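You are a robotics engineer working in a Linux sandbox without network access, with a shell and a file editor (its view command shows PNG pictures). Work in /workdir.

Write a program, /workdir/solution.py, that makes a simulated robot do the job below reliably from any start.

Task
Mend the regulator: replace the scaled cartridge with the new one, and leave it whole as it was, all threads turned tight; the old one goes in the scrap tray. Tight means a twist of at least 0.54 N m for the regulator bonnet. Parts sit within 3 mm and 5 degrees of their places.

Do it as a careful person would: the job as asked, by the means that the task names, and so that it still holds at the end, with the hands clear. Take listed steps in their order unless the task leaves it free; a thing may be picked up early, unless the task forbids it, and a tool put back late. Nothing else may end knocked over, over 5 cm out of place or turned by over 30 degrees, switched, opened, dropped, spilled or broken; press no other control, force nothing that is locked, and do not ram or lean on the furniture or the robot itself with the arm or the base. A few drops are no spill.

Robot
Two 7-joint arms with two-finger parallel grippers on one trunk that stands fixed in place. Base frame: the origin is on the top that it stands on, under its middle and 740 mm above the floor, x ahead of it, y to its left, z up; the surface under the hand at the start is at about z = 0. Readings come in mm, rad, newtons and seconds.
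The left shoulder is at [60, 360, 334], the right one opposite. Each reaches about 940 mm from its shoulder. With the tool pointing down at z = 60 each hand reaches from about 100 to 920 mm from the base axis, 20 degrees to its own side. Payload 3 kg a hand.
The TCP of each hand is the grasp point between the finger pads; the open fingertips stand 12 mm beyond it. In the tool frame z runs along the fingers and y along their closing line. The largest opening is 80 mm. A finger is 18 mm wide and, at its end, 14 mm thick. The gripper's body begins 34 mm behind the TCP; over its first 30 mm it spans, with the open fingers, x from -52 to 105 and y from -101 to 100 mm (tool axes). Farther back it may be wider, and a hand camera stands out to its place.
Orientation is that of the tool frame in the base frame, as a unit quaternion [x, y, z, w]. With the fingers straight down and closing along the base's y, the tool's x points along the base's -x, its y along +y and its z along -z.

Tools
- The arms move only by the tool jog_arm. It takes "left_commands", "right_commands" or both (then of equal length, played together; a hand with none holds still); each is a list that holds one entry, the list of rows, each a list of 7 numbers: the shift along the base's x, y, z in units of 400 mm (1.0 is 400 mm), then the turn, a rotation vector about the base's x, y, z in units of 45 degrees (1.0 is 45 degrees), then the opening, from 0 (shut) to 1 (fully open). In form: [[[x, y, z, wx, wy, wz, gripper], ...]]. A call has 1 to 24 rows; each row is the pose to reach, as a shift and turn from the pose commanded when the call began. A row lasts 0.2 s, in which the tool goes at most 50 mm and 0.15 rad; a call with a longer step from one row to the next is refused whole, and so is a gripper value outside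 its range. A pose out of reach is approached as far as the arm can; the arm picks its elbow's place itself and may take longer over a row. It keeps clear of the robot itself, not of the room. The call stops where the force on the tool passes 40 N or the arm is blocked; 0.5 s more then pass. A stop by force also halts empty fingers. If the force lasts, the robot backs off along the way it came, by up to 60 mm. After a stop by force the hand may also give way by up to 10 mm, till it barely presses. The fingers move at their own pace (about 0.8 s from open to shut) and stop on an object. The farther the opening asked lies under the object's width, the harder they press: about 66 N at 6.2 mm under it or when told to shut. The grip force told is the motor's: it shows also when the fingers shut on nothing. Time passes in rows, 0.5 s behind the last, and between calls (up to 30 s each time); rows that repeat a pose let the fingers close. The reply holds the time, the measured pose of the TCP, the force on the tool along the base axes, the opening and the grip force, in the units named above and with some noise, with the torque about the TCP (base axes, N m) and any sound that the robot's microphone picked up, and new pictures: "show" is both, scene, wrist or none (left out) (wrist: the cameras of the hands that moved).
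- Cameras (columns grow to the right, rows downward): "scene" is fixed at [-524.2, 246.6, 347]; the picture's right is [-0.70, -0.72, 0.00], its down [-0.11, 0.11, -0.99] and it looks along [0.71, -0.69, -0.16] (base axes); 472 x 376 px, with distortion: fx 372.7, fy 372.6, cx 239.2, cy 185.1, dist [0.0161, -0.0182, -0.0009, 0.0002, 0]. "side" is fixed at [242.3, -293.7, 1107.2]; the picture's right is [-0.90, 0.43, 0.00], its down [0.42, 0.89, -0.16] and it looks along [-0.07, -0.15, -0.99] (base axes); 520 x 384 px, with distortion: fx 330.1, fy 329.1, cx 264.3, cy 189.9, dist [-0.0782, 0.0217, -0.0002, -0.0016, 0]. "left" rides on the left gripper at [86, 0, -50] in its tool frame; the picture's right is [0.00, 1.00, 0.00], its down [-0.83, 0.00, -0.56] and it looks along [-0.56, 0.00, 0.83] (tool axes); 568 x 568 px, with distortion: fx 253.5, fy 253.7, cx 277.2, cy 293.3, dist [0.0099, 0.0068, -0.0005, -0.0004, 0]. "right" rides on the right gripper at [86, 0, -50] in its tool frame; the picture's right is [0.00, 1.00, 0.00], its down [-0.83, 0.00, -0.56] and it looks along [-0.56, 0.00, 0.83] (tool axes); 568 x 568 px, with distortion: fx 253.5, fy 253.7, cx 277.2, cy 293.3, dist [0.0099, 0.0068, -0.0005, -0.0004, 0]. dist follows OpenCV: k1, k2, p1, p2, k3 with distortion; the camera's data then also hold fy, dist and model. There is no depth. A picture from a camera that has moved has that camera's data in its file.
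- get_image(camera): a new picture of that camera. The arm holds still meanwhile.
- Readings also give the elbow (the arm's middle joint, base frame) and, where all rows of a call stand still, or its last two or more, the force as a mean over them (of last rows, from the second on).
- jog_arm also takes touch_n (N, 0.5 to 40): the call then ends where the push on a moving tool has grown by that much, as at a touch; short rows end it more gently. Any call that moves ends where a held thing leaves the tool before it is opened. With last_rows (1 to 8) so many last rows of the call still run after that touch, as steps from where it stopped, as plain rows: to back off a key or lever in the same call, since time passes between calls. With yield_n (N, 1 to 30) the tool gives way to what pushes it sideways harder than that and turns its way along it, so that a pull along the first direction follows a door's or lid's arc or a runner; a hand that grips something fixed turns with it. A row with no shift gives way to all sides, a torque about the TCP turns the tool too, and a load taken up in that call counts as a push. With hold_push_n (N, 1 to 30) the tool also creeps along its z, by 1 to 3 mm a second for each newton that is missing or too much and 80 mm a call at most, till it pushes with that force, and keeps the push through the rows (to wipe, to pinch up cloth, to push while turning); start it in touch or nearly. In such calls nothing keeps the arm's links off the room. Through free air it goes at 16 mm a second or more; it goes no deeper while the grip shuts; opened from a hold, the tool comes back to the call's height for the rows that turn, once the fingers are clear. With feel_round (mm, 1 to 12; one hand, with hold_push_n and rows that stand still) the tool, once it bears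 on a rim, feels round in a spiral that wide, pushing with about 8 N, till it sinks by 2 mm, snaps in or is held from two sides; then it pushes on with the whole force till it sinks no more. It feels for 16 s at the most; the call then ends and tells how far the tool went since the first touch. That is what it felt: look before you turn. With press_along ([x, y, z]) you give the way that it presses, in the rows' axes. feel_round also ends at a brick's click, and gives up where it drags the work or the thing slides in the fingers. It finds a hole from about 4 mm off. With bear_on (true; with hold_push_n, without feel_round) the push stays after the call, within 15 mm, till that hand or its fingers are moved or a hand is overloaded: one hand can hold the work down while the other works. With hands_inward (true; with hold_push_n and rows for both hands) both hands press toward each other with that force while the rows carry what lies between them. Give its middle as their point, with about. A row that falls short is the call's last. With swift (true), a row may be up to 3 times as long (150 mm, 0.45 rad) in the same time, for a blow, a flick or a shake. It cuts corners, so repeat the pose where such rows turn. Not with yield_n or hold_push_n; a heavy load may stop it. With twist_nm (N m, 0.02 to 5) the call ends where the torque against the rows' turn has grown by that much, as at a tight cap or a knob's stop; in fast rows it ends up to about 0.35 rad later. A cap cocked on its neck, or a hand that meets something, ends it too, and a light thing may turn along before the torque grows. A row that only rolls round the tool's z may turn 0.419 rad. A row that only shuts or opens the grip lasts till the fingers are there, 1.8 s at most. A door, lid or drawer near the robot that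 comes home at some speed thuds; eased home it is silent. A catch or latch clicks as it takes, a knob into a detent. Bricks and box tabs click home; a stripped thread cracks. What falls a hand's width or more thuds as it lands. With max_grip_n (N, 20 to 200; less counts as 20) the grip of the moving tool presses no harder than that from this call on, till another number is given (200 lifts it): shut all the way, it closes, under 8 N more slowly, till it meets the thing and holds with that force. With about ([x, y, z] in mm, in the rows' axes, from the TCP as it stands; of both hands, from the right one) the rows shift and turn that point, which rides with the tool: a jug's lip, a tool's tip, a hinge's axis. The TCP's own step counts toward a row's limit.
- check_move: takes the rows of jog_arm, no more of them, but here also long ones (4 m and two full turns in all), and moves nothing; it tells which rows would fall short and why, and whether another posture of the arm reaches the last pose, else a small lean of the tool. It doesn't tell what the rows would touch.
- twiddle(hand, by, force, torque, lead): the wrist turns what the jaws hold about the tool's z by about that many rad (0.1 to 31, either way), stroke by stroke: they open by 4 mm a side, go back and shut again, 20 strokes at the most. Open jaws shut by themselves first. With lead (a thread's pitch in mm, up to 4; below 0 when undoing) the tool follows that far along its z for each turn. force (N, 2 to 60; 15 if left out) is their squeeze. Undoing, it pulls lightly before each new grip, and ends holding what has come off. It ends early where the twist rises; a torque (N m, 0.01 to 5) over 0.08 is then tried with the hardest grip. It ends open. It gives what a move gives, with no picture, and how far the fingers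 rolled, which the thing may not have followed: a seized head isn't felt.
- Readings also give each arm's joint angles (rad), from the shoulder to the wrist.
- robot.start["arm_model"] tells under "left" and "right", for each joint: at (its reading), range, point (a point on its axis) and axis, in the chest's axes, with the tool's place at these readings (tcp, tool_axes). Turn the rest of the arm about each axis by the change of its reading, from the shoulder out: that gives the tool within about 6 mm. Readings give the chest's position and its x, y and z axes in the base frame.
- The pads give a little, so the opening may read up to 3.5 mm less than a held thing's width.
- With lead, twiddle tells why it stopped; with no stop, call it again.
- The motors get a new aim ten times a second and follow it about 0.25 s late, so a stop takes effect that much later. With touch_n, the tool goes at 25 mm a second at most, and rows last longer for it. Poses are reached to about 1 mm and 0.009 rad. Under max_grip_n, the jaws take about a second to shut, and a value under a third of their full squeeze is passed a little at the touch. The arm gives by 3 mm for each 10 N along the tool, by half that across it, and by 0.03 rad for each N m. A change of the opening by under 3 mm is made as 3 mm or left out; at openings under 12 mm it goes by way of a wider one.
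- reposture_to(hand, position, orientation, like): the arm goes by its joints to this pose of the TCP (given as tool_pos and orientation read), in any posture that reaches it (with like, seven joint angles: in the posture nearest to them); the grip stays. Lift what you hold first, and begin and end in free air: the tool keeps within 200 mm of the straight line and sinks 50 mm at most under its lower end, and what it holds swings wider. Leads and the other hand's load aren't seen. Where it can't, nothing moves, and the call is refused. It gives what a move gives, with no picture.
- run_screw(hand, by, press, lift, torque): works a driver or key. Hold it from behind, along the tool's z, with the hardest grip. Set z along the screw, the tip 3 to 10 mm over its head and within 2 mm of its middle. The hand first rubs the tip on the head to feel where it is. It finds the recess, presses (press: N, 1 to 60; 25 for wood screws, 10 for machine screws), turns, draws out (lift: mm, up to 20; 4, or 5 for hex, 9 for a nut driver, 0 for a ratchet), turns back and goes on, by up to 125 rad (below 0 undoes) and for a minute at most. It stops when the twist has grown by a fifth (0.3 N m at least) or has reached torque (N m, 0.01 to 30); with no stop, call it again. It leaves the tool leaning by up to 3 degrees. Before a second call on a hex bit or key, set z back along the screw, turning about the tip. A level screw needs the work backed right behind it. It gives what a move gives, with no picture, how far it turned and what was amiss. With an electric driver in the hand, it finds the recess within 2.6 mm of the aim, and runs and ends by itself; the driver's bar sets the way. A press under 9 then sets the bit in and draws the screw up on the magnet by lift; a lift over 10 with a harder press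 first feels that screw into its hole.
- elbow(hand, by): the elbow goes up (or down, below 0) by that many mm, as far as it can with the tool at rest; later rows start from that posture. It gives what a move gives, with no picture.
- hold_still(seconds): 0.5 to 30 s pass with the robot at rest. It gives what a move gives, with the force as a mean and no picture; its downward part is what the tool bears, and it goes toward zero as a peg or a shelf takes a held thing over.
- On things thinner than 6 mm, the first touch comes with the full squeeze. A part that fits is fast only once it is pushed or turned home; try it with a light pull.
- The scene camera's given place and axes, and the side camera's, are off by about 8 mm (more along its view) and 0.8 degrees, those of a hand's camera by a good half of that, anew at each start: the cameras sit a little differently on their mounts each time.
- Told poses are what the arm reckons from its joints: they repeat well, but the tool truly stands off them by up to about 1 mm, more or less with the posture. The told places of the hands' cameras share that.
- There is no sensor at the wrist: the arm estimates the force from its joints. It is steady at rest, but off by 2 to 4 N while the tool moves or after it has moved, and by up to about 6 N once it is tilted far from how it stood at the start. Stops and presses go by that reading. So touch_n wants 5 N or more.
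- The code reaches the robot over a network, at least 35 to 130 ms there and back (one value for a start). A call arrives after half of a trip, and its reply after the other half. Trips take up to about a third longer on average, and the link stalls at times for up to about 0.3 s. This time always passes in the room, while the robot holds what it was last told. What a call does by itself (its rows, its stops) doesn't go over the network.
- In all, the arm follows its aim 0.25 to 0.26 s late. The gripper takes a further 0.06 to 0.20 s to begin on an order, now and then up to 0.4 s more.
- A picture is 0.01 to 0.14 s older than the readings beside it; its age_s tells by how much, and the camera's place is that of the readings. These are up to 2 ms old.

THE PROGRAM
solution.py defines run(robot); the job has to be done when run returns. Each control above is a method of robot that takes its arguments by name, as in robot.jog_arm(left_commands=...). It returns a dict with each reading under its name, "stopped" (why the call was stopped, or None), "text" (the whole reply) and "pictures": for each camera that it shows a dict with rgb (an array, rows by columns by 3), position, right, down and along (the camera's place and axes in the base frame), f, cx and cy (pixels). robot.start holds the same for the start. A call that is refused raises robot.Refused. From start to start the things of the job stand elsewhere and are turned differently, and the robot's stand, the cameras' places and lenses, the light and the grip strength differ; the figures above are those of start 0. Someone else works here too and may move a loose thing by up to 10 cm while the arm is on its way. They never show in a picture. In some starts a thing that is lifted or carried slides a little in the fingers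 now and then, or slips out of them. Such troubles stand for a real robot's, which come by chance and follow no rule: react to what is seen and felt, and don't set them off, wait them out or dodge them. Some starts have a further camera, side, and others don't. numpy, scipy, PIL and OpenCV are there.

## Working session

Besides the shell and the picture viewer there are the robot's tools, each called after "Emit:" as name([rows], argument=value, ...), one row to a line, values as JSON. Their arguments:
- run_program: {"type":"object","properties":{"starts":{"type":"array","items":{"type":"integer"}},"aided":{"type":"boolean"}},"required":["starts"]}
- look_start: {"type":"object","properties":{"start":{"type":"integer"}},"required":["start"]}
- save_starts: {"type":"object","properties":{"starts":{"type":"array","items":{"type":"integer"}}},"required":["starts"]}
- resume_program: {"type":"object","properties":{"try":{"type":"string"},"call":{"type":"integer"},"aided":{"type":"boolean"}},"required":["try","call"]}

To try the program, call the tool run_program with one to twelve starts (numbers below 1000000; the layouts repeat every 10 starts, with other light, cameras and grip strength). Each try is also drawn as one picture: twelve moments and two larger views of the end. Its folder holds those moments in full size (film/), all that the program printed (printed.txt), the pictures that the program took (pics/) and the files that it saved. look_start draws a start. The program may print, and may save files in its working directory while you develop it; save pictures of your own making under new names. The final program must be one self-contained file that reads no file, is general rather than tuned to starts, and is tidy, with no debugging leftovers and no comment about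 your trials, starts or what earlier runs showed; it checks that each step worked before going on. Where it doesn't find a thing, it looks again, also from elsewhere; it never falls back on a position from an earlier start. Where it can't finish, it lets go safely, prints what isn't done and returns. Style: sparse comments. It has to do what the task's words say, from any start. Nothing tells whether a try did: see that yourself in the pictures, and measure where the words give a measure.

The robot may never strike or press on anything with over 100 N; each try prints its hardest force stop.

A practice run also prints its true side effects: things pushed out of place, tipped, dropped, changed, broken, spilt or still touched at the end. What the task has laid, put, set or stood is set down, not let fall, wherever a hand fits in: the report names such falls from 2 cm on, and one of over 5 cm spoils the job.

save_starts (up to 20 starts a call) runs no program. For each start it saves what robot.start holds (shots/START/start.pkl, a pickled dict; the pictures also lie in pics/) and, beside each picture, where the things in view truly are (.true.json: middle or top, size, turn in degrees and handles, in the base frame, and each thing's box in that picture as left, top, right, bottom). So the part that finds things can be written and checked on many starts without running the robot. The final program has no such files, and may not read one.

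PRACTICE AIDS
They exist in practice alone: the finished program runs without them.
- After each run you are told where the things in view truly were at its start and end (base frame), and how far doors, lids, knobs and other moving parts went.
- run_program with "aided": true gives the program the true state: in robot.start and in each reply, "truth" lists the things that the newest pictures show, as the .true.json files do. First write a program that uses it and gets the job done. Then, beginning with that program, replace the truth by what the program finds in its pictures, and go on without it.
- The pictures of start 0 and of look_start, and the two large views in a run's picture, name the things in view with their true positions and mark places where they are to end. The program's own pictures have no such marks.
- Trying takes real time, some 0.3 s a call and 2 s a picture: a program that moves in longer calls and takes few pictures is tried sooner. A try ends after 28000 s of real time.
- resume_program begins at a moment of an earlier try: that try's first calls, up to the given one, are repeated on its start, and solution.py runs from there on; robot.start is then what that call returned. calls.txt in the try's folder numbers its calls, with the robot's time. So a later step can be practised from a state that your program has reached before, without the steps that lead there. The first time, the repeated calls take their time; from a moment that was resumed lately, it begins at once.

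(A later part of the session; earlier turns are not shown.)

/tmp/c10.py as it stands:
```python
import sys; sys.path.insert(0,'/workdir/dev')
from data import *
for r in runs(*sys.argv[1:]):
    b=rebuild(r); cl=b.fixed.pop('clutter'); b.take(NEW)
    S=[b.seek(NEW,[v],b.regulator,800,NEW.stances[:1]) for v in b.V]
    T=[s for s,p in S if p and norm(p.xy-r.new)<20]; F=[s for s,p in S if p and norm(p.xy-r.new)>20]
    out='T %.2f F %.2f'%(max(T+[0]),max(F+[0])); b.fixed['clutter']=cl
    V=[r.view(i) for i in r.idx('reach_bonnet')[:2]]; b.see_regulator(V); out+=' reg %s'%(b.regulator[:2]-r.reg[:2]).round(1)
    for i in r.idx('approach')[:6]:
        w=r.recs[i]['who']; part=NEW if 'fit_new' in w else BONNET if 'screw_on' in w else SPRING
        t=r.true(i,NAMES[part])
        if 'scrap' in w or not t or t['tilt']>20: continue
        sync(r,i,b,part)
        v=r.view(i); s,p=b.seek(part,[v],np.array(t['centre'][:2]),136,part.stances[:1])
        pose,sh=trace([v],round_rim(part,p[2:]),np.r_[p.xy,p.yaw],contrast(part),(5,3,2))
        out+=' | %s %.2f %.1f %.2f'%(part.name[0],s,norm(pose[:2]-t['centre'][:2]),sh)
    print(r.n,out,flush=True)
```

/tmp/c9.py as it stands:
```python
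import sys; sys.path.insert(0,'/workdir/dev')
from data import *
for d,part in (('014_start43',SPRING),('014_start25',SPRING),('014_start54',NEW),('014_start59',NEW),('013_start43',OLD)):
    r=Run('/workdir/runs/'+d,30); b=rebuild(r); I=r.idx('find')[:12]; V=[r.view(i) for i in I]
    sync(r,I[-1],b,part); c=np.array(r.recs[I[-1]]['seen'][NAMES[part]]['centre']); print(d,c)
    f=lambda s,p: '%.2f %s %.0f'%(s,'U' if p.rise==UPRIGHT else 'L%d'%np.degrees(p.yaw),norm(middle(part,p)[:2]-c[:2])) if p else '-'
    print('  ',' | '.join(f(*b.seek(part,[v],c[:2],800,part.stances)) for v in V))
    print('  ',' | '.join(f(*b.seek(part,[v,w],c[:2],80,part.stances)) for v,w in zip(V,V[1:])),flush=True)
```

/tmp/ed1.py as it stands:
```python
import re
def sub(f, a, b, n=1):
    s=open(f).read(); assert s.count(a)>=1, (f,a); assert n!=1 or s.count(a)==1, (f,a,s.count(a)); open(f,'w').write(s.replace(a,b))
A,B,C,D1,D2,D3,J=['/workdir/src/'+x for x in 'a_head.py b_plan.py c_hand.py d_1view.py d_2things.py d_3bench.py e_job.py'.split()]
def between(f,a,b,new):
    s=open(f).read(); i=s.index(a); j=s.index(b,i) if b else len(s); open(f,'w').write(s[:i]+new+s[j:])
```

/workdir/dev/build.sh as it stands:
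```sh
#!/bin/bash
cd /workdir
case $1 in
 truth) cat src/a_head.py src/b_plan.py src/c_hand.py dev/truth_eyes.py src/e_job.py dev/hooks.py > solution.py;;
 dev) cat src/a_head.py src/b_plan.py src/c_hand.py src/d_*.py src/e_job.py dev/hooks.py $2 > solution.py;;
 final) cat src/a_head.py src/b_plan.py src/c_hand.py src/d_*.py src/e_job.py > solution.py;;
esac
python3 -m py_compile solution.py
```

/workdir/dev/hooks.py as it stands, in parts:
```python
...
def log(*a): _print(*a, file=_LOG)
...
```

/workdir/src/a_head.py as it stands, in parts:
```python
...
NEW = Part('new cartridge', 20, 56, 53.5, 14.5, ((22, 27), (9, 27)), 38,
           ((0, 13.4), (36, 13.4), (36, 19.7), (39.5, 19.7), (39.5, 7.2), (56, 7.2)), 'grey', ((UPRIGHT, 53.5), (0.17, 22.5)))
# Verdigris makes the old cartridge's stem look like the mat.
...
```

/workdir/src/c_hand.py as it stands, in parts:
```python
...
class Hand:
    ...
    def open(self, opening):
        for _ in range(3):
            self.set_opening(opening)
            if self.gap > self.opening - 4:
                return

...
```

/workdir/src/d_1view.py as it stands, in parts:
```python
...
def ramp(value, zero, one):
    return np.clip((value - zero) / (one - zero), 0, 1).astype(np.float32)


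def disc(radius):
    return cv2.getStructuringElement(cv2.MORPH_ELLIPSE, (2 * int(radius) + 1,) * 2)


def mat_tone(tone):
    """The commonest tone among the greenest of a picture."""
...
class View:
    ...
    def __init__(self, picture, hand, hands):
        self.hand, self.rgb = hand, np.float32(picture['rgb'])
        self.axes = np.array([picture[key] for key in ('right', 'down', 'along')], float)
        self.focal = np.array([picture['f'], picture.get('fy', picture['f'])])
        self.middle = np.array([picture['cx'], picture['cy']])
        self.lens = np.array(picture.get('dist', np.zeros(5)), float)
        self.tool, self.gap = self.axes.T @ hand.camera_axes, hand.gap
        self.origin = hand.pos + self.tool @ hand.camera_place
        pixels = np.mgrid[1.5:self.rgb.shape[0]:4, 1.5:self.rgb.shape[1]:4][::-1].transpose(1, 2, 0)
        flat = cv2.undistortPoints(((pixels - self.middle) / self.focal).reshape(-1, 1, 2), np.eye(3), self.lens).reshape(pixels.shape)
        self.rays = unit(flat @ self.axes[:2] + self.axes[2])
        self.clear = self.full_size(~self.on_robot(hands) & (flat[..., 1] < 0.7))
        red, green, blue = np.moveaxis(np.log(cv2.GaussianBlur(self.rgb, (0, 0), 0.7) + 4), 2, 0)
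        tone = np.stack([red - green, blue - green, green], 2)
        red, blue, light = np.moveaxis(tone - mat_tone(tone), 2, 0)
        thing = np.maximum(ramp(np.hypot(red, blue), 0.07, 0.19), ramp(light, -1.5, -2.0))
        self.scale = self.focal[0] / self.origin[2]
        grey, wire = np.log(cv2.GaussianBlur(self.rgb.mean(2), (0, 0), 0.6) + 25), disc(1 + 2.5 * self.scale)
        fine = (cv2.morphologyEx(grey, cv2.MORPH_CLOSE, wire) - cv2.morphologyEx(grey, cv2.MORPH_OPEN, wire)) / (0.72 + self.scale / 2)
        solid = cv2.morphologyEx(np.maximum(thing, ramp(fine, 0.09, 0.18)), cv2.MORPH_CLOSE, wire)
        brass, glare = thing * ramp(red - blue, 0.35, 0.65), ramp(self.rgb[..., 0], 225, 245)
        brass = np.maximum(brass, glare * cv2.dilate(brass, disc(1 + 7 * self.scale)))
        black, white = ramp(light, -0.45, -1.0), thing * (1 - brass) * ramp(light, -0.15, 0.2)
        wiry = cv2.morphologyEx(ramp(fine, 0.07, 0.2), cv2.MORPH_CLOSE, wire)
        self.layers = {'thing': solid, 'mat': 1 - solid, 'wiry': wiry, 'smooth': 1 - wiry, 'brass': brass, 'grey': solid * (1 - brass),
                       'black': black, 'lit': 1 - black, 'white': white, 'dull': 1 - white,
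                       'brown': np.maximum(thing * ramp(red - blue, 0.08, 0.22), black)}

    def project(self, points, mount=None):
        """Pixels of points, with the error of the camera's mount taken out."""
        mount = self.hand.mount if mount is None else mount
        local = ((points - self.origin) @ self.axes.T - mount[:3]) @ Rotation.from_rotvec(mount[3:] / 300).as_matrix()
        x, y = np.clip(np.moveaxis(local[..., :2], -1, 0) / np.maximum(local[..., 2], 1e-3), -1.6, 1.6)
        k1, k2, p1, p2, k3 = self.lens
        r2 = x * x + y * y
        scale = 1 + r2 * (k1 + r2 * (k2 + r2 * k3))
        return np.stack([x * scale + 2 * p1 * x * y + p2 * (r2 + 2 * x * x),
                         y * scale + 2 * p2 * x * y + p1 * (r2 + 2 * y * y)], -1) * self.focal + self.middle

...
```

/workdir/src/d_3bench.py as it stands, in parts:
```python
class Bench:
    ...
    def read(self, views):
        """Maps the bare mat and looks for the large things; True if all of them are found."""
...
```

View /workdir/view/a.png

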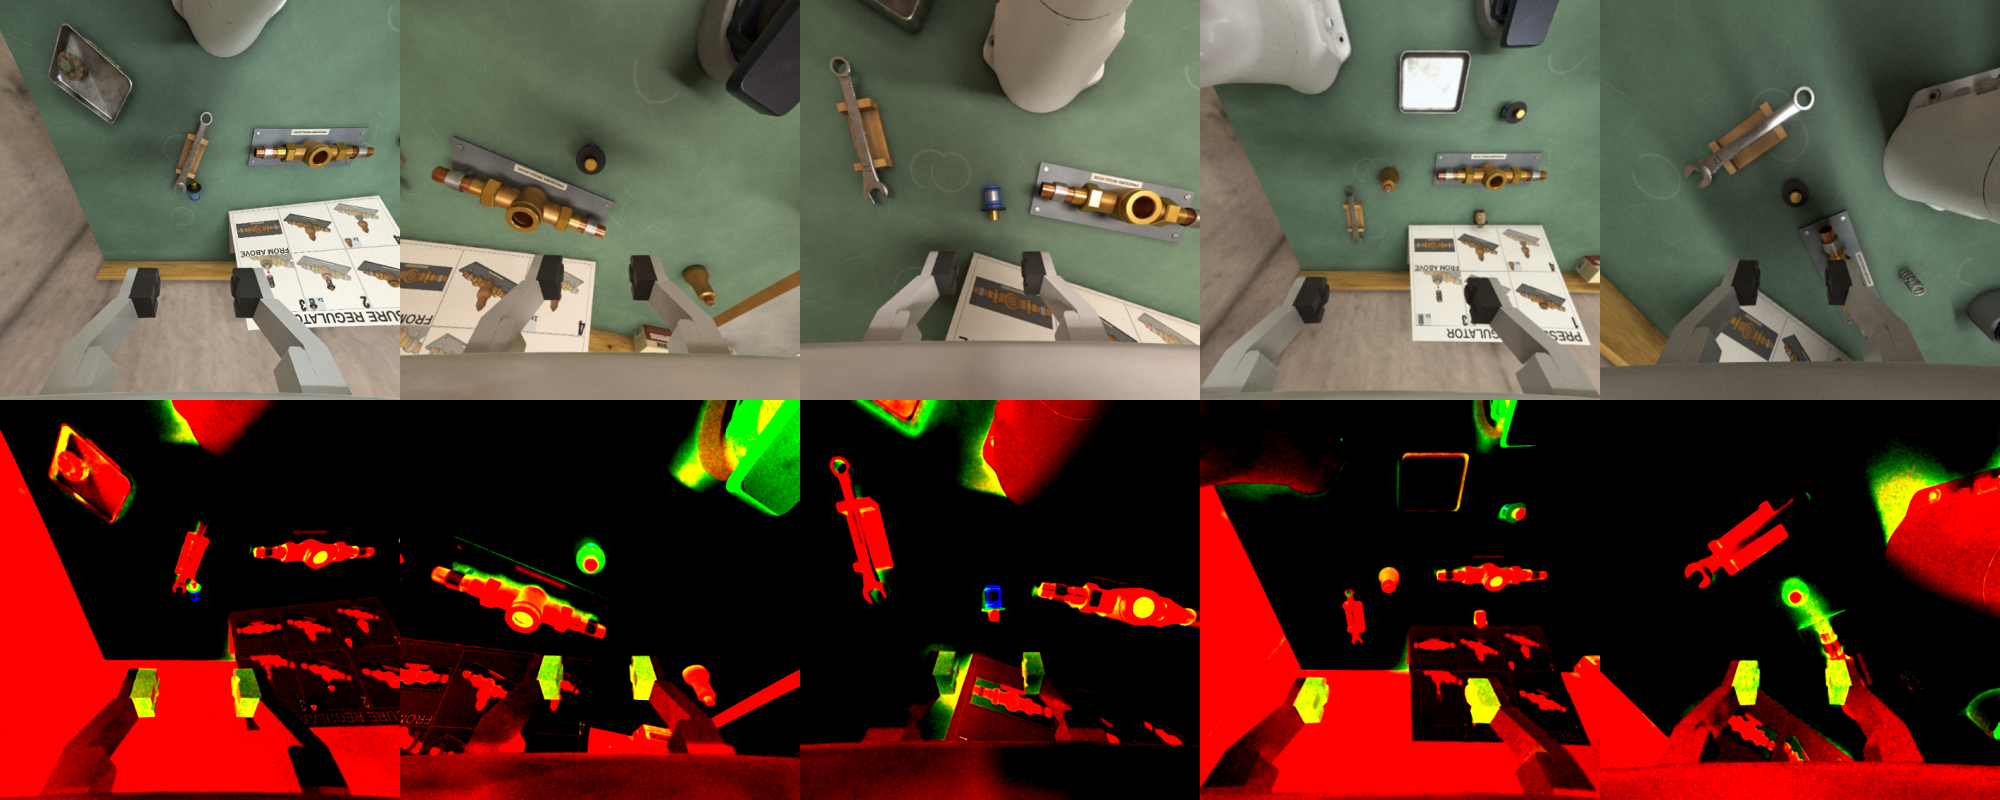

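```bash
cd /workdir; python3 - <<'E'
exec(open('/tmp/ed1.py').read())
between(D1,"        red, green, blue = np.moveaxis(np.log(","    def project(",'''        self.scale = self.focal[0] / self.origin[2]
        self.layers = self.tell_colours()

    def tell_colours(self):
        def closed(image, millimetres):
            return cv2.morphologyEx(image, cv2.MORPH_CLOSE, disc(1 + millimetres * self.scale))
        red, green, blue = np.moveaxis(np.log(cv2.GaussianBlur(self.rgb, (0, 0), 0.7) + 4), 2, 0)
        tone = np.stack([red - green, blue - green, green], 2)
        red, blue, light = np.moveaxis(tone - mat_tone(tone), 2, 0)
        grey = np.log(cv2.GaussianBlur(self.rgb.mean(2), (0, 0), 0.6) + 25)
        fine = (closed(grey, 2.5) + closed(-grey, 2.5)) / (0.72 + self.scale / 2)
        tinted = np.maximum(ramp(np.hypot(red, blue), 0.07, 0.19), ramp(light, -1.5, -2.0))
        thing, wiry = closed(np.maximum(tinted, ramp(fine, 0.09, 0.18)), 2.5), closed(ramp(fine, 0.07, 0.2), 2.5)
        brass, glare = tinted * ramp(red - blue, 0.35, 0.65), ramp(self.rgb[..., 0], 225, 245)
        brass = np.maximum(brass, glare * cv2.dilate(brass, disc(1 + 7 * self.scale)))
        black, white = ramp(light, -0.45, -1.0), tinted * (1 - brass) * ramp(light, -0.15, 0.2)
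        return {'thing': thing, 'mat': 1 - thing, 'wiry': wiry, 'smooth': 1 - wiry, 'black': black, 'lit': 1 - black,
                'white': white, 'dull': 1 - white, 'brass': brass, 'grey': thing * (1 - brass),
                'brown': np.maximum(tinted * ramp(red - blue, 0.13, 0.27), black),
                'motley': closed(np.max([ramp(blue - red, 0.2, 0.45), ramp(light, -0.2, -0.7) * tinted, brass], 0), 8)}

''')
sub(A,"(56, 7.2)), 'grey'","(56, 7.2)), 'motley'")
E
dev/build.sh dev dev/drop.py; (python3 /tmp/c9.py > /tmp/c9.txt 2>&1;  python3 /tmp/mock.py >> /tmp/c9.txt 2>&1 ) & python3 /tmp/c10.py '014*'; wait; cat /tmp/c9.txt
```

```text
25 T 1.00 F 0.15 reg [0.2 1.3] | n 0.99 2.2 1.00 | n 0.66 0.5 0.43 | s 0.91 2.3 0.87 | s 0.88 0.9 0.82
40 T 0.90 F 0.07 reg [ 0.3 -0.9] | n 1.00 2.3 1.00 | n 0.92 1.1 0.94 | s 0.95 0.8 0.97 | s 0.82 0.8 0.93 | b 0.94 1.1 1.00 | b 0.92 0.2 0.96
43 T 0.76 F 0.27 reg [0.7 0.1] | n 1.00 1.1 1.00 | n 0.94 1.2 0.91 | s 0.74 0.6 0.87 | s 0.99 0.9 0.85
48 T 0.90 F 0.00 reg [-1.  -0.3] | n 0.90 1.2 0.86 | n 0.62 0.7 0.41 | s 0.56 1.5 0.88 | s 0.89 2.3 0.73 | b 0.90 1.1 1.00 | b 0.82 0.6 0.88
50 T 1.00 F 0.06 reg [-0.6  0.3] | n 0.94 1.4 0.95 | n 0.87 0.9 0.86 | s 0.68 1.1 0.76 | s 0.83 0.3 0.82 | b 0.92 1.5 1.00 | b 0.92 2.0 0.83
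51 T 0.91 F 0.25 reg [-0.   1.5] | n 1.00 1.1 1.00 | n 0.86 0.8 0.78 | s 0.65 1.6 0.75 | s 0.95 0.5 0.76 | b 0.95 2.5 1.00 | b 0.83 1.2 0.91
52 T 0.86 F 0.15 reg [ 0.4 -0.2] | n 0.99 0.2 0.91 | n 0.98 0.4 0.85 | s 0.52 0.7 0.73 | s 0.90 1.3 0.71 | b 0.89 1.2 0.96 | b 0.87 1.1 0.86
54 T 0.95 F 0.00 reg [-1.   0.1] | n 0.92 0.9 0.85 | n 0.74 0.6 0.67
55 T 0.94 F 0.21 reg [-0.3  0.8] | n 0.97 0.9 1.00 | n 0.68 0.5 0.47 | s 0.63 1.4 0.81 | s 0.88 0.8 0.77 | b 0.90 0.9 1.00 | b 0.90 1.3 1.00
56 T 0.97 F 0.00 reg [0.4 0.3] | n 0.93 1.3 0.98 | n 0.66 0.8 0.60 | s 0.80 1.7 0.90 | s 0.99 2.1 0.89 | b 0.92 0.5 1.00 | b 0.79 0.2 0.83
57 T 0.91 F 0.00 reg [-0.8  1.4] | n 1.00 1.5 1.00 | n 0.97 0.3 0.88 | s 0.39 0.2 0.60 | s 0.77 1.6 0.57 | b 0.89 2.1 1.00 | b 0.87 1.5 0.96
59 T 0.82 F 0.09 reg [-1.   0.5] | n 1.00 0.3 0.99 | n 0.85 0.2 0.82 | s 0.48 0.8 0.69 | s 0.96 0.3 0.80
014_start43 [463. 218.  13.]
   0.92 U 6 | 0.90 U 5 | 0.68 L0 1 | 0.48 L3 1 | 0.92 L0 1 | 0.73 L180 4 | 0.58 L3 3 | 0.85 U 5 | 0.85 L183 1 | 0.64 L0 2 | 0.74 L3 1 | 0.91 L0 1
   0.91 U 5 | 0.76 L0 1 | 0.58 L180 1 | 0.68 L180 1 | 0.75 L0 1 | 0.54 L180 1 | 0.63 L0 2 | 0.76 L176 2 | 0.72 L183 1 | 0.65 L3 1 | 0.81 L3 0
014_start25 [198.  92.  13.]
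   0.47 L93 4 | 0.75 L93 0 | 0.85 L97 1 | 0.90 L97 1 | 0.52 L101 2 | 0.95 U 5 | 0.95 U 5 | 0.57 L97 1 | 0.90 U 3 | 0.66 L101 2 | 0.42 L97 3 | 0.95 L277 0
   0.56 L270 2 | 0.77 L97 1 | 0.87 L97 1 | 0.69 L277 2 | 0.66 L277 2 | 0.86 L281 0 | 0.72 L97 1 | 0.71 L97 1 | 0.74 L97 1 | 0.48 L101 2 | 0.63 L277 2
014_start54 [ 412. -417.   18.]
   0.64 L191 3 | 0.71 L183 1 | 0.62 L180 1 | 0.76 L183 1 | 0.72 L183 1 | 0.62 L180 1 | 0.74 L187 1 | 0.73 L183 1 | 0.65 L180 1 | 0.77 L183 2 | 0.75 L183 1 | 0.64 L187 1
   0.59 L187 1 | 0.65 L183 1 | 0.67 L183 1 | 0.74 L183 1 | 0.63 L183 1 | 0.64 L183 1 | 0.73 L183 1 | 0.66 L180 1 | 0.68 L183 1 | 0.75 L183 2 | 0.68 L183 2
014_start59 [ 289. -394.   18.]
   0.46 L11 7 | 0.74 L14 6 | 0.60 L7 7
   0.44 L11 5 | 0.42 L11 5
013_start43 [453.  75.  18.]
   0.71 L11 2 | 0.80 L14 3 | 0.69 L213 5 | 0.85 L11 2 | 0.76 L11 5 | 0.81 L14 4 | 0.71 L206 4
   0.73 L14 1 | 0.74 L14 3 | 0.75 L11 4 | 0.76 L11 4 | 0.77 L14 4 | 0.71 L14 6
   pick right 17 (9, 27, 43, 0, 0.0, None)
new cartridge (388.5, -422) 3.27 the new cartridge cannot be taken all the way 2.8s
   pick left 22 (21, 24.3, 40.3, 3.141592653589793, 0.75, None)
spring (475, 218) 0 the spring cannot be taken all the way 1.1s
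   pick left 29 (33, 24.3, 48.3, 3.141592653589793, -0.3, 1.2707963267948965)
spring (451, 218) 3.141592653589793 51.009134958623264 1.0s
   pick left 18 (9, 27, 43, 3.141592653589793, 0.4, 0.4)
old cartridge (478, 80) 0.2 69.80373695287986 2.0s
   pick left 10 (21.0, 42, 58, 4.71238898038469, 0.75, None)
spring (331, 120) 1.57 the spring cannot be taken all the way 0.7s
spring (271, 150) 1.0 the spring is out of clear reach 0.1s
   pick left 11 (28.0, 56, 72, 4.71238898038469, 0.75, None)
new cartridge (335, 140) 1.57 the new cartridge cannot be taken all the way 0.5s
   pick left 10 (28.0, 56, 72, 1.5707963267948966, -0.35, None)
new cartridge (365, 50) 1.57 the new cartridge cannot be taken all the way 1.9s
bonnet (380, 50) 1.57 the bonnet is out of clear reach 0.0s
   pick right 16 (53.5, 14.5, 38.5, 0, 0.5, -0.9007963267948966)
new cartridge (310, -388) 0.25 82.05675248733644 2.1s
```

Emit:
run_program(starts=[40,41,42,43,44,45,46,47,48,49,25,54], aided=true)

```text
start 40: the program ran to its end; ended at 432 s after 205 calls; force stops 0; side effects: none; picture: runs/015_start40/film.png
truly, at the start (base frame, mm): new cartridge middle [287.0, -401.0, 28.0], turned -56.0 degrees; regulator bonnet middle [251.0, -200.0, 106.0], turned -90.0 degrees; scrap tray top [32.0, -604.0, 4.0], turned -87.0 degrees; leaflet middle [517.0, -283.0, 133.0], turned -71.0 degrees; bonnet spanner middle [238.0, -567.0, 22.0], turned -3.0 degrees; tool rest middle [238.0, -567.0, 10.0], turned -3.0 degrees
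truly, at the end (base frame, mm): new cartridge middle [287.0, -401.0, 28.0], turned -56.0 degrees; regulator spring middle [252.0, -200.0, 99.0], turned -89.0 degrees; regulator bonnet middle [499.0, 15.0, 22.0], turned 149.0 degrees; scaled cartridge middle [251.0, -200.0, 66.0], turned -90.0 degrees; scrap tray top [32.0, -604.0, 4.0], turned -87.0 degrees; diaphragm box middle [611.0, 300.0, 30.0], turned -86.0 degrees; bonnet spanner middle [238.0, -567.0, 22.0], turned -3.0 degrees; bearing box middle [611.0, 580.0, 40.0], turned -96.0 degrees
136 TROUBLE the bonnet is not to be seen
136 FIND bonnet None None true [499.0, 15.0, 22.0] 103 n 136 rel [247. 216.  22.]
205 TROUBLE the bonnet is not to be seen
205 FIND bonnet None None true [499.0, 15.0, 22.0] 103 n 205 rel [247. 216.  22.]
PRINT Stopped, as the bonnet is not to be seen. Not done: take the bonnet off; take the spring out; put the old cartridge in the scrap tray; fit the new cartridge; fit th
END t431 calls 205 cpu 77

start 41: the program ran to its end; ended at 739 s after 347 calls; force stops 0; side effects: prv worn was dropped, not set down; picture: runs/015_start41/film.png
truly, at the start (base frame, mm): new cartridge middle [194.0, -94.0, 28.0], turned -177.0 degrees; regulator bonnet middle [301.0, -150.0, 106.0], turned -90.0 degrees; scrap tray top [115.0, -646.0, 4.0], turned -89.0 degrees; leaflet middle [561.0, -161.0, 133.0], turned -75.0 degrees; bonnet spanner middle [289.0, -384.0, 22.0], turned 15.0 degrees; tool rest middle [289.0, -384.0, 10.0], turned 15.0 degrees
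truly, at the end (base frame, mm): new cartridge middle [105.0, -653.0, 22.0], turned -152.0 degrees; regulator spring middle [172.0, -68.0, 13.0], turned 140.0 degrees; regulator bonnet middle [432.0, 264.0, 41.0], turned 28.0 degrees; scaled cartridge middle [293.0, -138.0, 88.0], turned -141.0 degrees; scrap tray top [115.0, -646.0, 4.0], turned -89.0 degrees
292 TROUBLE the new cartridge is not to be seen
292 FIND new cartridge None None true [105.0, -653.0, 22.0] 80 n 292 rel [-196. -503.   22.]
346 TROUBLE the new cartridge is not to be seen
346 FIND new cartridge None None true [105.0, -653.0, 22.0] 80 n 346 rel [-196. -503.   22.]
PRINT Stopped, as the new cartridge is not to be seen. Not done: fit the new cartridge; fit the spring; screw the bonnet on tight; move the hands clear.
END t739 calls 346 cpu 115

start 42: the program ran to its end; ended at 482 s after 221 calls; force stops 0; side effects: prv worn was dropped, not set down; picture: runs/015_start42/film.png
truly, at the start (base frame, mm): new cartridge middle [148.0, -189.0, 28.0], turned -4.0 degrees; regulator bonnet middle [301.0, -200.0, 106.0], turned -90.0 degrees; scrap tray top [74.0, -704.0, 4.0], turned -114.0 degrees; leaflet middle [495.0, -120.0, 133.0], turned -80.0 degrees; bonnet spanner middle [221.0, -471.0, 22.0], turned 2.0 degrees; tool rest middle [220.0, -471.0, 10.0], turned 2.0 degrees
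truly, at the end (base frame, mm): new cartridge middle [148.0, -189.0, 28.0], turned -4.0 degrees; regulator spring middle [260.0, -168.0, 27.0], turned -90.0 degrees; regulator bonnet middle [378.0, 107.0, 22.0], turned -65.0 degrees; scaled cartridge middle [143.0, -287.0, 18.0], turned -159.0 degrees; scrap tray top [74.0, -704.0, 4.0], turned -114.0 degrees
196 FIND old cartridge [ 143. -287.   18.] 0.2 true [143.0, -287.0, 18.0] 80 n 196 rel [-158.  -87.   18.]
196 TROUBLE the old cartridge is out of clear reach
220 FIND old cartridge [ 144. -289.   18.] 0.2 true [143.0, -287.0, 18.0] 80 n 220 rel [-158.  -87.   18.]
220 TROUBLE the old cartridge is out of clear reach
PRINT Stopped, as the old cartridge is out of clear reach. Not done: put the old cartridge in the scrap tray; fit the new cartridge; fit the spring; screw the bonnet on t
END t482 calls 220 cpu 93

start 43: the program ran to its end; ended at 807 s after 393 calls; force stops 1, the hardest at 40 N; side effects: prv worn was dropped, not set down; picture: runs/015_start43/film.png
truly, at the start (base frame, mm): new cartridge middle [165.0, 62.0, 28.0], turned -28.0 degrees; regulator bonnet middle [301.0, 50.0, 106.0], turned -90.0 degrees; scrap tray top [116.0, -109.0, 4.0], turned 89.0 degrees; diaphragm box middle [661.0, 550.0, 30.0], turned -86.0 degrees; leaflet middle [583.0, 70.0, 133.0], turned -90.0 degrees; bonnet spanner middle [451.0, -310.0, 22.0], turned 0.0 degrees
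truly, at the end (base frame, mm): new cartridge middle [112.0, -88.0, 32.0], turned -53.0 degrees; regulator spring middle [465.0, 292.0, 13.0], turned 86.0 degrees; regulator bonnet middle [485.0, -261.0, 22.0], turned -177.0 degrees; scaled cartridge middle [237.0, 112.0, 18.0], turned 36.0 degrees; scrap tray top [116.0, -109.0, 4.0], turned 89.0 degrees
292 TROUBLE the new cartridge is not to be seen
292 FIND new cartridge None None true [112.0, -88.0, 32.0] 0 n 292 rel [-189. -138.   32.]
393 TROUBLE the new cartridge is not to be seen
393 FIND new cartridge None None true [112.0, -88.0, 32.0] 0 n 393 rel [-189. -138.   32.]
PRINT Stopped, as the new cartridge is not to be seen. Not done: fit the new cartridge; fit the spring; screw the bonnet on tight; move the hands clear.
END t807 calls 393 cpu 146

start 44: the program ran to its end; ended at 1092 s after 476 calls; force stops 0; side effects: none; picture: runs/015_start44/film.png
truly, at the start (base frame, mm): new cartridge middle [382.0, -282.0, 28.0], turned -160.0 degrees; regulator bonnet middle [301.0, -150.0, 106.0], turned -90.0 degrees; scrap tray top [169.0, -615.0, 4.0], turned -129.0 degrees; bonnet spanner middle [320.0, -425.0, 22.0], turned -20.0 degrees; tool rest middle [320.0, -425.0, 10.0], turned -20.0 degrees; leaflet middle [557.0, -92.0, 133.0], turned -82.0 degrees; scrap tray middle [169.0, -615.0, 13.0], turned -129.0 degrees
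truly, at the end (base frame, mm): new cartridge middle [301.0, -150.0, 66.0], turned -161.0 degrees; regulator spring middle [301.0, -150.0, 99.0], turned -103.0 degrees; regulator bonnet middle [301.0, -150.0, 106.0], turned -84.0 degrees; scaled cartridge middle [152.0, -641.0, 22.0], turned 161.0 degrees; scrap tray top [169.0, -615.0, 4.0], turned -129.0 degrees
362 FIND bonnet [206.  -5.  21.] -0.2 true [207.0, -4.0, 22.0] 103 n 362 rel [-94. 146.  22.]
381 TROUBLE the bonnet cannot be taken all the way
390 fit>fetch>pick>_jr>go stopped in row 5 (right hand): the held thing left the tool; the commanded pose is now the measured one
390 TROUBLE the bonnet slipped out of the fingers
401 FIND bonnet [236.  62.  21.] -0.2 true [235.0, 62.0, 22.0] 103 n 401 rel [-66. 212.  22.]
END t1092 calls 476 cpu 125

start 45: the program ran to its end; ended at 978 s after 443 calls; force stops 0; side effects: none; picture: runs/015_start45/film.png
truly, at the start (base frame, mm): new cartridge middle [358.0, -70.0, 28.0], turned 161.0 degrees; regulator bonnet middle [301.0, 150.0, 106.0], turned -90.0 degrees; scrap tray top [73.0, -172.0, 4.0], turned -96.0 degrees; leaflet middle [506.0, 62.0, 133.0], turned -90.0 degrees; bonnet spanner middle [465.0, -234.0, 22.0], turned -20.0 degrees; tool rest middle [465.0, -234.0, 10.0], turned -20.0 degrees; diaphragm box middle [661.0, 650.0, 30.0], turned -86.0 degrees
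truly, at the end (base frame, mm): new cartridge middle [301.0, 151.0, 66.0], turned -175.0 degrees; regulator spring middle [302.0, 151.0, 99.0], turned 42.0 degrees; regulator bonnet middle [143.0, -239.0, 22.0], turned -21.0 degrees; scaled cartridge middle [58.0, -152.0, 22.0], turned 162.0 degrees; scrap tray top [71.0, -175.0, 4.0], turned -99.0 degrees; scrap tray middle [71.0, -175.0, 13.0], turned -99.0 degrees; bonnet spanner middle [465.0, -234.0, 22.0], turned -20.0 degrees; tool rest middle [465.0, -234.0, 10.0], turned -20.0 degrees; leaflet middle [506.0, 62.0, 133.0], turned -90.0 degrees
423 FIND bonnet [ 143. -237.   21.] -0.2 true [143.0, -239.0, 22.0] 104 n 423 rel [-159. -389.   22.]
433 TROUBLE the fingers met something over the bonnet
443 FIND bonnet [ 144. -236.   21.] -0.2 true [143.0, -239.0, 22.0] 104 n 443 rel [-159. -389.   22.]
443 TROUBLE the bonnet is out of clear reach
PRINT Stopped, as the bonnet is out of clear reach. Not done: screw the bonnet on tight; move the hands clear.
END t977 calls 443 cpu 150

start 46: the program ran to its end; ended at 878 s after 381 calls; force stops 0; side effects: none; picture: runs/015_start46/film.png
truly, at the start (base frame, mm): new cartridge middle [293.0, 193.0, 28.0], turned 113.0 degrees; regulator bonnet middle [201.0, 150.0, 106.0], turned -90.0 degrees; scrap tray top [64.0, -172.0, 4.0], turned -81.0 degrees; leaflet middle [518.0, 69.0, 133.0], turned -91.0 degrees; diaphragm box middle [561.0, 650.0, 30.0], turned -86.0 degrees
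truly, at the end (base frame, mm): new cartridge middle [201.0, 150.0, 66.0], turned 106.0 degrees; regulator bonnet middle [201.0, 150.0, 106.0], turned -53.0 degrees; scaled cartridge middle [75.0, -171.0, 22.0], turned 10.0 degrees; scrap tray top [64.0, -172.0, 4.0], turned -81.0 degrees
245 FIND spring [400.  46.  12.] 0.0 true [398.0, 47.0, 13.0] 90 n 245 rel [ 197. -102.   13.]
278 INJECT bonnet [305.4 329.4 140.2]
279 fit>fetch>pick>_jr>_maybe ['heard: thud']
281 TROUBLE the bonnet slipped out of the fingers
299 FIND bonnet [379. 475.  21.] -0.2 true [377.0, 475.0, 22.0] 103 n 299 rel [174. 326.  22.]
END t878 calls 381 cpu 116

start 47: the program ran to its end; ended at 616 s after 294 calls; force stops 0; side effects: none; picture: runs/015_start47/film.png
truly, at the start (base frame, mm): new cartridge middle [246.0, -85.0, 28.0], turned -39.0 degrees; regulator bonnet middle [99.0, -50.0, 106.0], turned 90.0 degrees; scrap tray top [346.0, 278.0, 4.0], turned 72.0 degrees; scrap tray middle [346.0, 278.0, 13.0], turned 72.0 degrees
truly, at the end (base frame, mm): new cartridge middle [99.0, -51.0, 66.0], turned 146.0 degrees; regulator spring middle [133.0, -17.0, 18.0], turned 148.0 degrees; regulator bonnet middle [201.0, 15.0, 41.0], turned 139.0 degrees; scaled cartridge middle [357.0, 239.0, 25.0], turned 76.0 degrees; scrap tray top [345.0, 273.0, 4.0], turned 71.0 degrees; bonnet spanner middle [95.0, 230.0, 22.0], turned -167.0 degrees; tool rest middle [95.0, 230.0, 10.0], turned -167.0 degrees; leaflet middle [-206.0, -53.0, 133.0], turned 94.0 degrees; scrap tray middle [345.0, 273.0, 13.0], turned 71.0 degrees
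271 FIND spring [135. -19.  12.] 0.0 true [133.0, -17.0, 18.0] 90 n 271 rel [-34. -33.  18.]
271 TROUBLE the spring is out of clear reach
291 FIND spring [136. -18.  12.] 0.0 true [133.0, -17.0, 18.0] 90 n 291 rel [-34. -33.  18.]
291 TROUBLE the spring is out of clear reach
PRINT Stopped, as the spring is out of clear reach. Not done: fit the spring; screw the bonnet on tight; move the hands clear.
END t616 calls 291 cpu 89

start 48: the program ran to its end; ended at 1092 s after 475 calls; force stops 0; side effects: none; picture: runs/015_start48/film.png
truly, at the start (base frame, mm): new cartridge middle [270.0, -399.0, 28.0], turned -41.0 degrees; regulator bonnet middle [251.0, -200.0, 106.0], turned -90.0 degrees; leaflet middle [460.0, -60.0, 133.0], turned -69.0 degrees; bonnet spanner middle [302.0, -494.0, 22.0], turned 8.0 degrees; tool rest middle [302.0, -494.0, 10.0], turned 8.0 degrees
truly, at the end (base frame, mm): new cartridge middle [251.0, -200.0, 66.0], turned -41.0 degrees; regulator bonnet middle [251.0, -200.0, 106.0], turned -69.0 degrees; scaled cartridge middle [64.0, -676.0, 32.0], turned -167.0 degrees; scrap tray top [68.0, -679.0, 4.0], turned -69.0 degrees
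326 fit>fetch>pick>_jr>_maybe ['heard: thud']
328 TROUBLE the bonnet slipped out of the fingers
338 FIND bonnet [268.  29.  21.] -0.2 true [267.0, 29.0, 22.0] 103 n 338 rel [ 16. 229.  22.]
357 TROUBLE the bonnet cannot be taken all the way
376 TROUBLE the bonnet cannot be taken all the way
END t1092 calls 475 cpu 178

start 49: the program ran to its end; ended at 346 s after 154 calls; force stops 0; side effects: none; picture: runs/015_start49/film.png
truly, at the start (base frame, mm): new cartridge middle [266.0, -399.0, 28.0], turned -122.0 degrees; regulator bonnet middle [251.0, -200.0, 106.0], turned -90.0 degrees; scrap tray top [-7.0, -605.0, 4.0], turned -108.0 degrees; bonnet spanner middle [225.0, -613.0, 22.0], turned 22.0 degrees; leaflet middle [502.0, -213.0, 133.0], turned -97.0 degrees; tool rest middle [225.0, -613.0, 10.0], turned 22.0 degrees
truly, at the end (base frame, mm): new cartridge middle [266.0, -399.0, 28.0], turned -122.0 degrees; regulator spring middle [647.0, 227.0, 13.0], turned -67.0 degrees; regulator bonnet middle [271.0, 56.0, 41.0], turned 9.0 degrees; scaled cartridge middle [251.0, -200.0, 66.0], turned -90.0 degrees; scrap tray top [-7.0, -605.0, 4.0], turned -108.0 degrees; bearing box middle [611.0, 580.0, 40.0], turned -96.0 degrees; diaphragm box middle [611.0, 300.0, 30.0], turned -86.0 degrees
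98 k>visit>travel>_hs>_maybe ['heard: thud']
100 TROUBLE the spring slipped out of the fingers
154 TROUBLE the spring is not to be seen
154 FIND spring None None true [647.0, 227.0, 13.0] 90 n 154 rel [396. 427.  13.]
PRINT Stopped, as the spring is not to be seen. Not done: take the spring out; put the old cartridge in the scrap tray; fit the new cartridge; fit the spring; screw the b
END t346 calls 154 cpu 51

start 25: the program ran to its end; ended at 435 s after 196 calls; force stops 0; side effects: none; picture: runs/015_start25/film.png
truly, at the start (base frame, mm): new cartridge middle [358.0, -70.0, 28.0], turned 161.0 degrees; regulator bonnet middle [301.0, 150.0, 106.0], turned -90.0 degrees; scrap tray top [73.0, -172.0, 4.0], turned -96.0 degrees; leaflet middle [506.0, 62.0, 133.0], turned -90.0 degrees; bonnet spanner middle [465.0, -234.0, 22.0], turned -20.0 degrees; tool rest middle [465.0, -234.0, 10.0], turned -20.0 degrees
truly, at the end (base frame, mm): new cartridge middle [366.0, 106.0, 18.0], turned 14.0 degrees; regulator spring middle [223.0, 457.0, 13.0], turned -98.0 degrees; regulator bonnet middle [473.0, 424.0, 41.0], turned 19.0 degrees; scaled cartridge middle [71.0, -176.0, 32.0], turned 68.0 degrees; scrap tray top [73.0, -172.0, 4.0], turned -96.0 degrees; leaflet middle [506.0, 62.0, 133.0], turned -90.0 degrees; bonnet spanner middle [465.0, -234.0, 22.0], turned -20.0 degrees; tool rest middle [465.0, -234.0, 10.0], turned -20.0 degrees; scrap tray middle [73.0, -172.0, 13.0], turned -96.0 degrees
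184 FIND new cartridge [367. 105.  18.] 0.2 true [366.0, 106.0, 18.0] 80 n 184 rel [ 65. -43.  18.]
184 TROUBLE the new cartridge is out of clear reach
196 FIND new cartridge [367. 106.  18.] 0.2 true [366.0, 106.0, 18.0] 80 n 196 rel [ 65. -43.  18.]
196 TROUBLE the new cartridge is out of clear reach
PRINT Stopped, as the new cartridge is out of clear reach. Not done: fit the new cartridge; fit the spring; screw the bonnet on tight; move the hands clear.
END t434 calls 196 cpu 70

start 54: the program ran to its end; ended at 1013 s after 463 calls; force stops 0; side effects: none; picture: runs/015_start54/film.png
truly, at the start (base frame, mm): new cartridge middle [382.0, -282.0, 28.0], turned -160.0 degrees; regulator bonnet middle [301.0, -150.0, 106.0], turned -90.0 degrees; scrap tray top [169.0, -615.0, 4.0], turned -129.0 degrees; leaflet middle [557.0, -92.0, 133.0], turned -82.0 degrees; bonnet spanner middle [320.0, -425.0, 22.0], turned -20.0 degrees; tool rest middle [320.0, -425.0, 10.0], turned -20.0 degrees
truly, at the end (base frame, mm): new cartridge middle [301.0, -150.0, 66.0], turned -149.0 degrees; regulator spring middle [133.0, -311.0, 12.0], turned 49.0 degrees; regulator bonnet middle [301.0, -150.0, 106.0], turned 54.0 degrees; scaled cartridge middle [153.0, -637.0, 32.0], turned 38.0 degrees; scrap tray top [169.0, -615.0, 4.0], turned -129.0 degrees
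343 FIND spring [265. -44.  21.] 1.6 true [266.0, -47.0, 27.0] 0 n 343 rel [-34. 103.  27.]
353 fit>fetch>pick>_jr>go stopped in row 4 (left hand): the held thing left the tool; the commanded pose is now the measured one
353 TROUBLE the spring slipped out of the fingers
365 FIND spring [264. -39.  21.] 1.6 true [264.0, -42.0, 27.0] 0 n 365 rel [-36. 108.  27.]
388 fit>release>open ['heard: thud']
END t1013 calls 463 cpu 122
```

```bash
cd /workdir; ls; wc -l src/*; ls runs | tail -30; cat dev/build.sh; cat dev/log.sh; cat /tmp/ed1.py
```

```text
__pycache__
dev
pics
runs
shots
solution.py
src
start0
view
   84 src/a_head.py
  293 src/b_plan.py
  156 src/c_hand.py
  136 src/d_1view.py
  157 src/d_2things.py
  161 src/d_3bench.py
  526 src/e_job.py
 1513 total
013_start44
013_start45
013_start46
013_start47
013_start48
013_start49
014_start25
014_start40
014_start43
014_start48
014_start50
014_start51
014_start52
014_start54
014_start55
014_start56
014_start57
014_start59
015_start25
015_start40
015_start41
015_start42
015_start43
015_start44
015_start45
015_start46
015_start47
015_start48
015_start49
015_start54
#!/bin/bash
cd /workdir
case $1 in
 truth) cat src/a_head.py src/b_plan.py src/c_hand.py dev/truth_eyes.py src/e_job.py dev/hooks.py > solution.py;;
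 dev) cat src/a_head.py src/b_plan.py src/c_hand.py src/d_*.py src/e_job.py dev/hooks.py $2 > solution.py;;
 final) cat src/a_head.py src/b_plan.py src/c_hand.py src/d_*.py src/e_job.py > solution.py;;
esac
python3 -m py_compile solution.py
#!/bin/bash
sed -E 's/ +/ /g; s/, /,/g' /workdir/runs/$1*/log.txt | awk -v a=${2:-0} -v b=${3:-9999} '{if ($1+0>0) n=$1+0} n>=a && n<=b' | cut -c1-${4:-190}
import re
def sub(f, a, b, n=1):
    s=open(f).read(); assert s.count(a)>=1, (f,a); assert n!=1 or s.count(a)==1, (f,a,s.count(a)); open(f,'w').write(s.replace(a,b))
A,B,C,D1,D2,D3,J=['/workdir/src/'+x for x in 'a_head.py b_plan.py c_hand.py d_1view.py d_2things.py d_3bench.py e_job.py'.split()]
def between(f,a,b,new):
    s=open(f).read(); i=s.index(a); j=s.index(b,i) if b else len(s); open(f,'w').write(s[:i]+new+s[j:])
```

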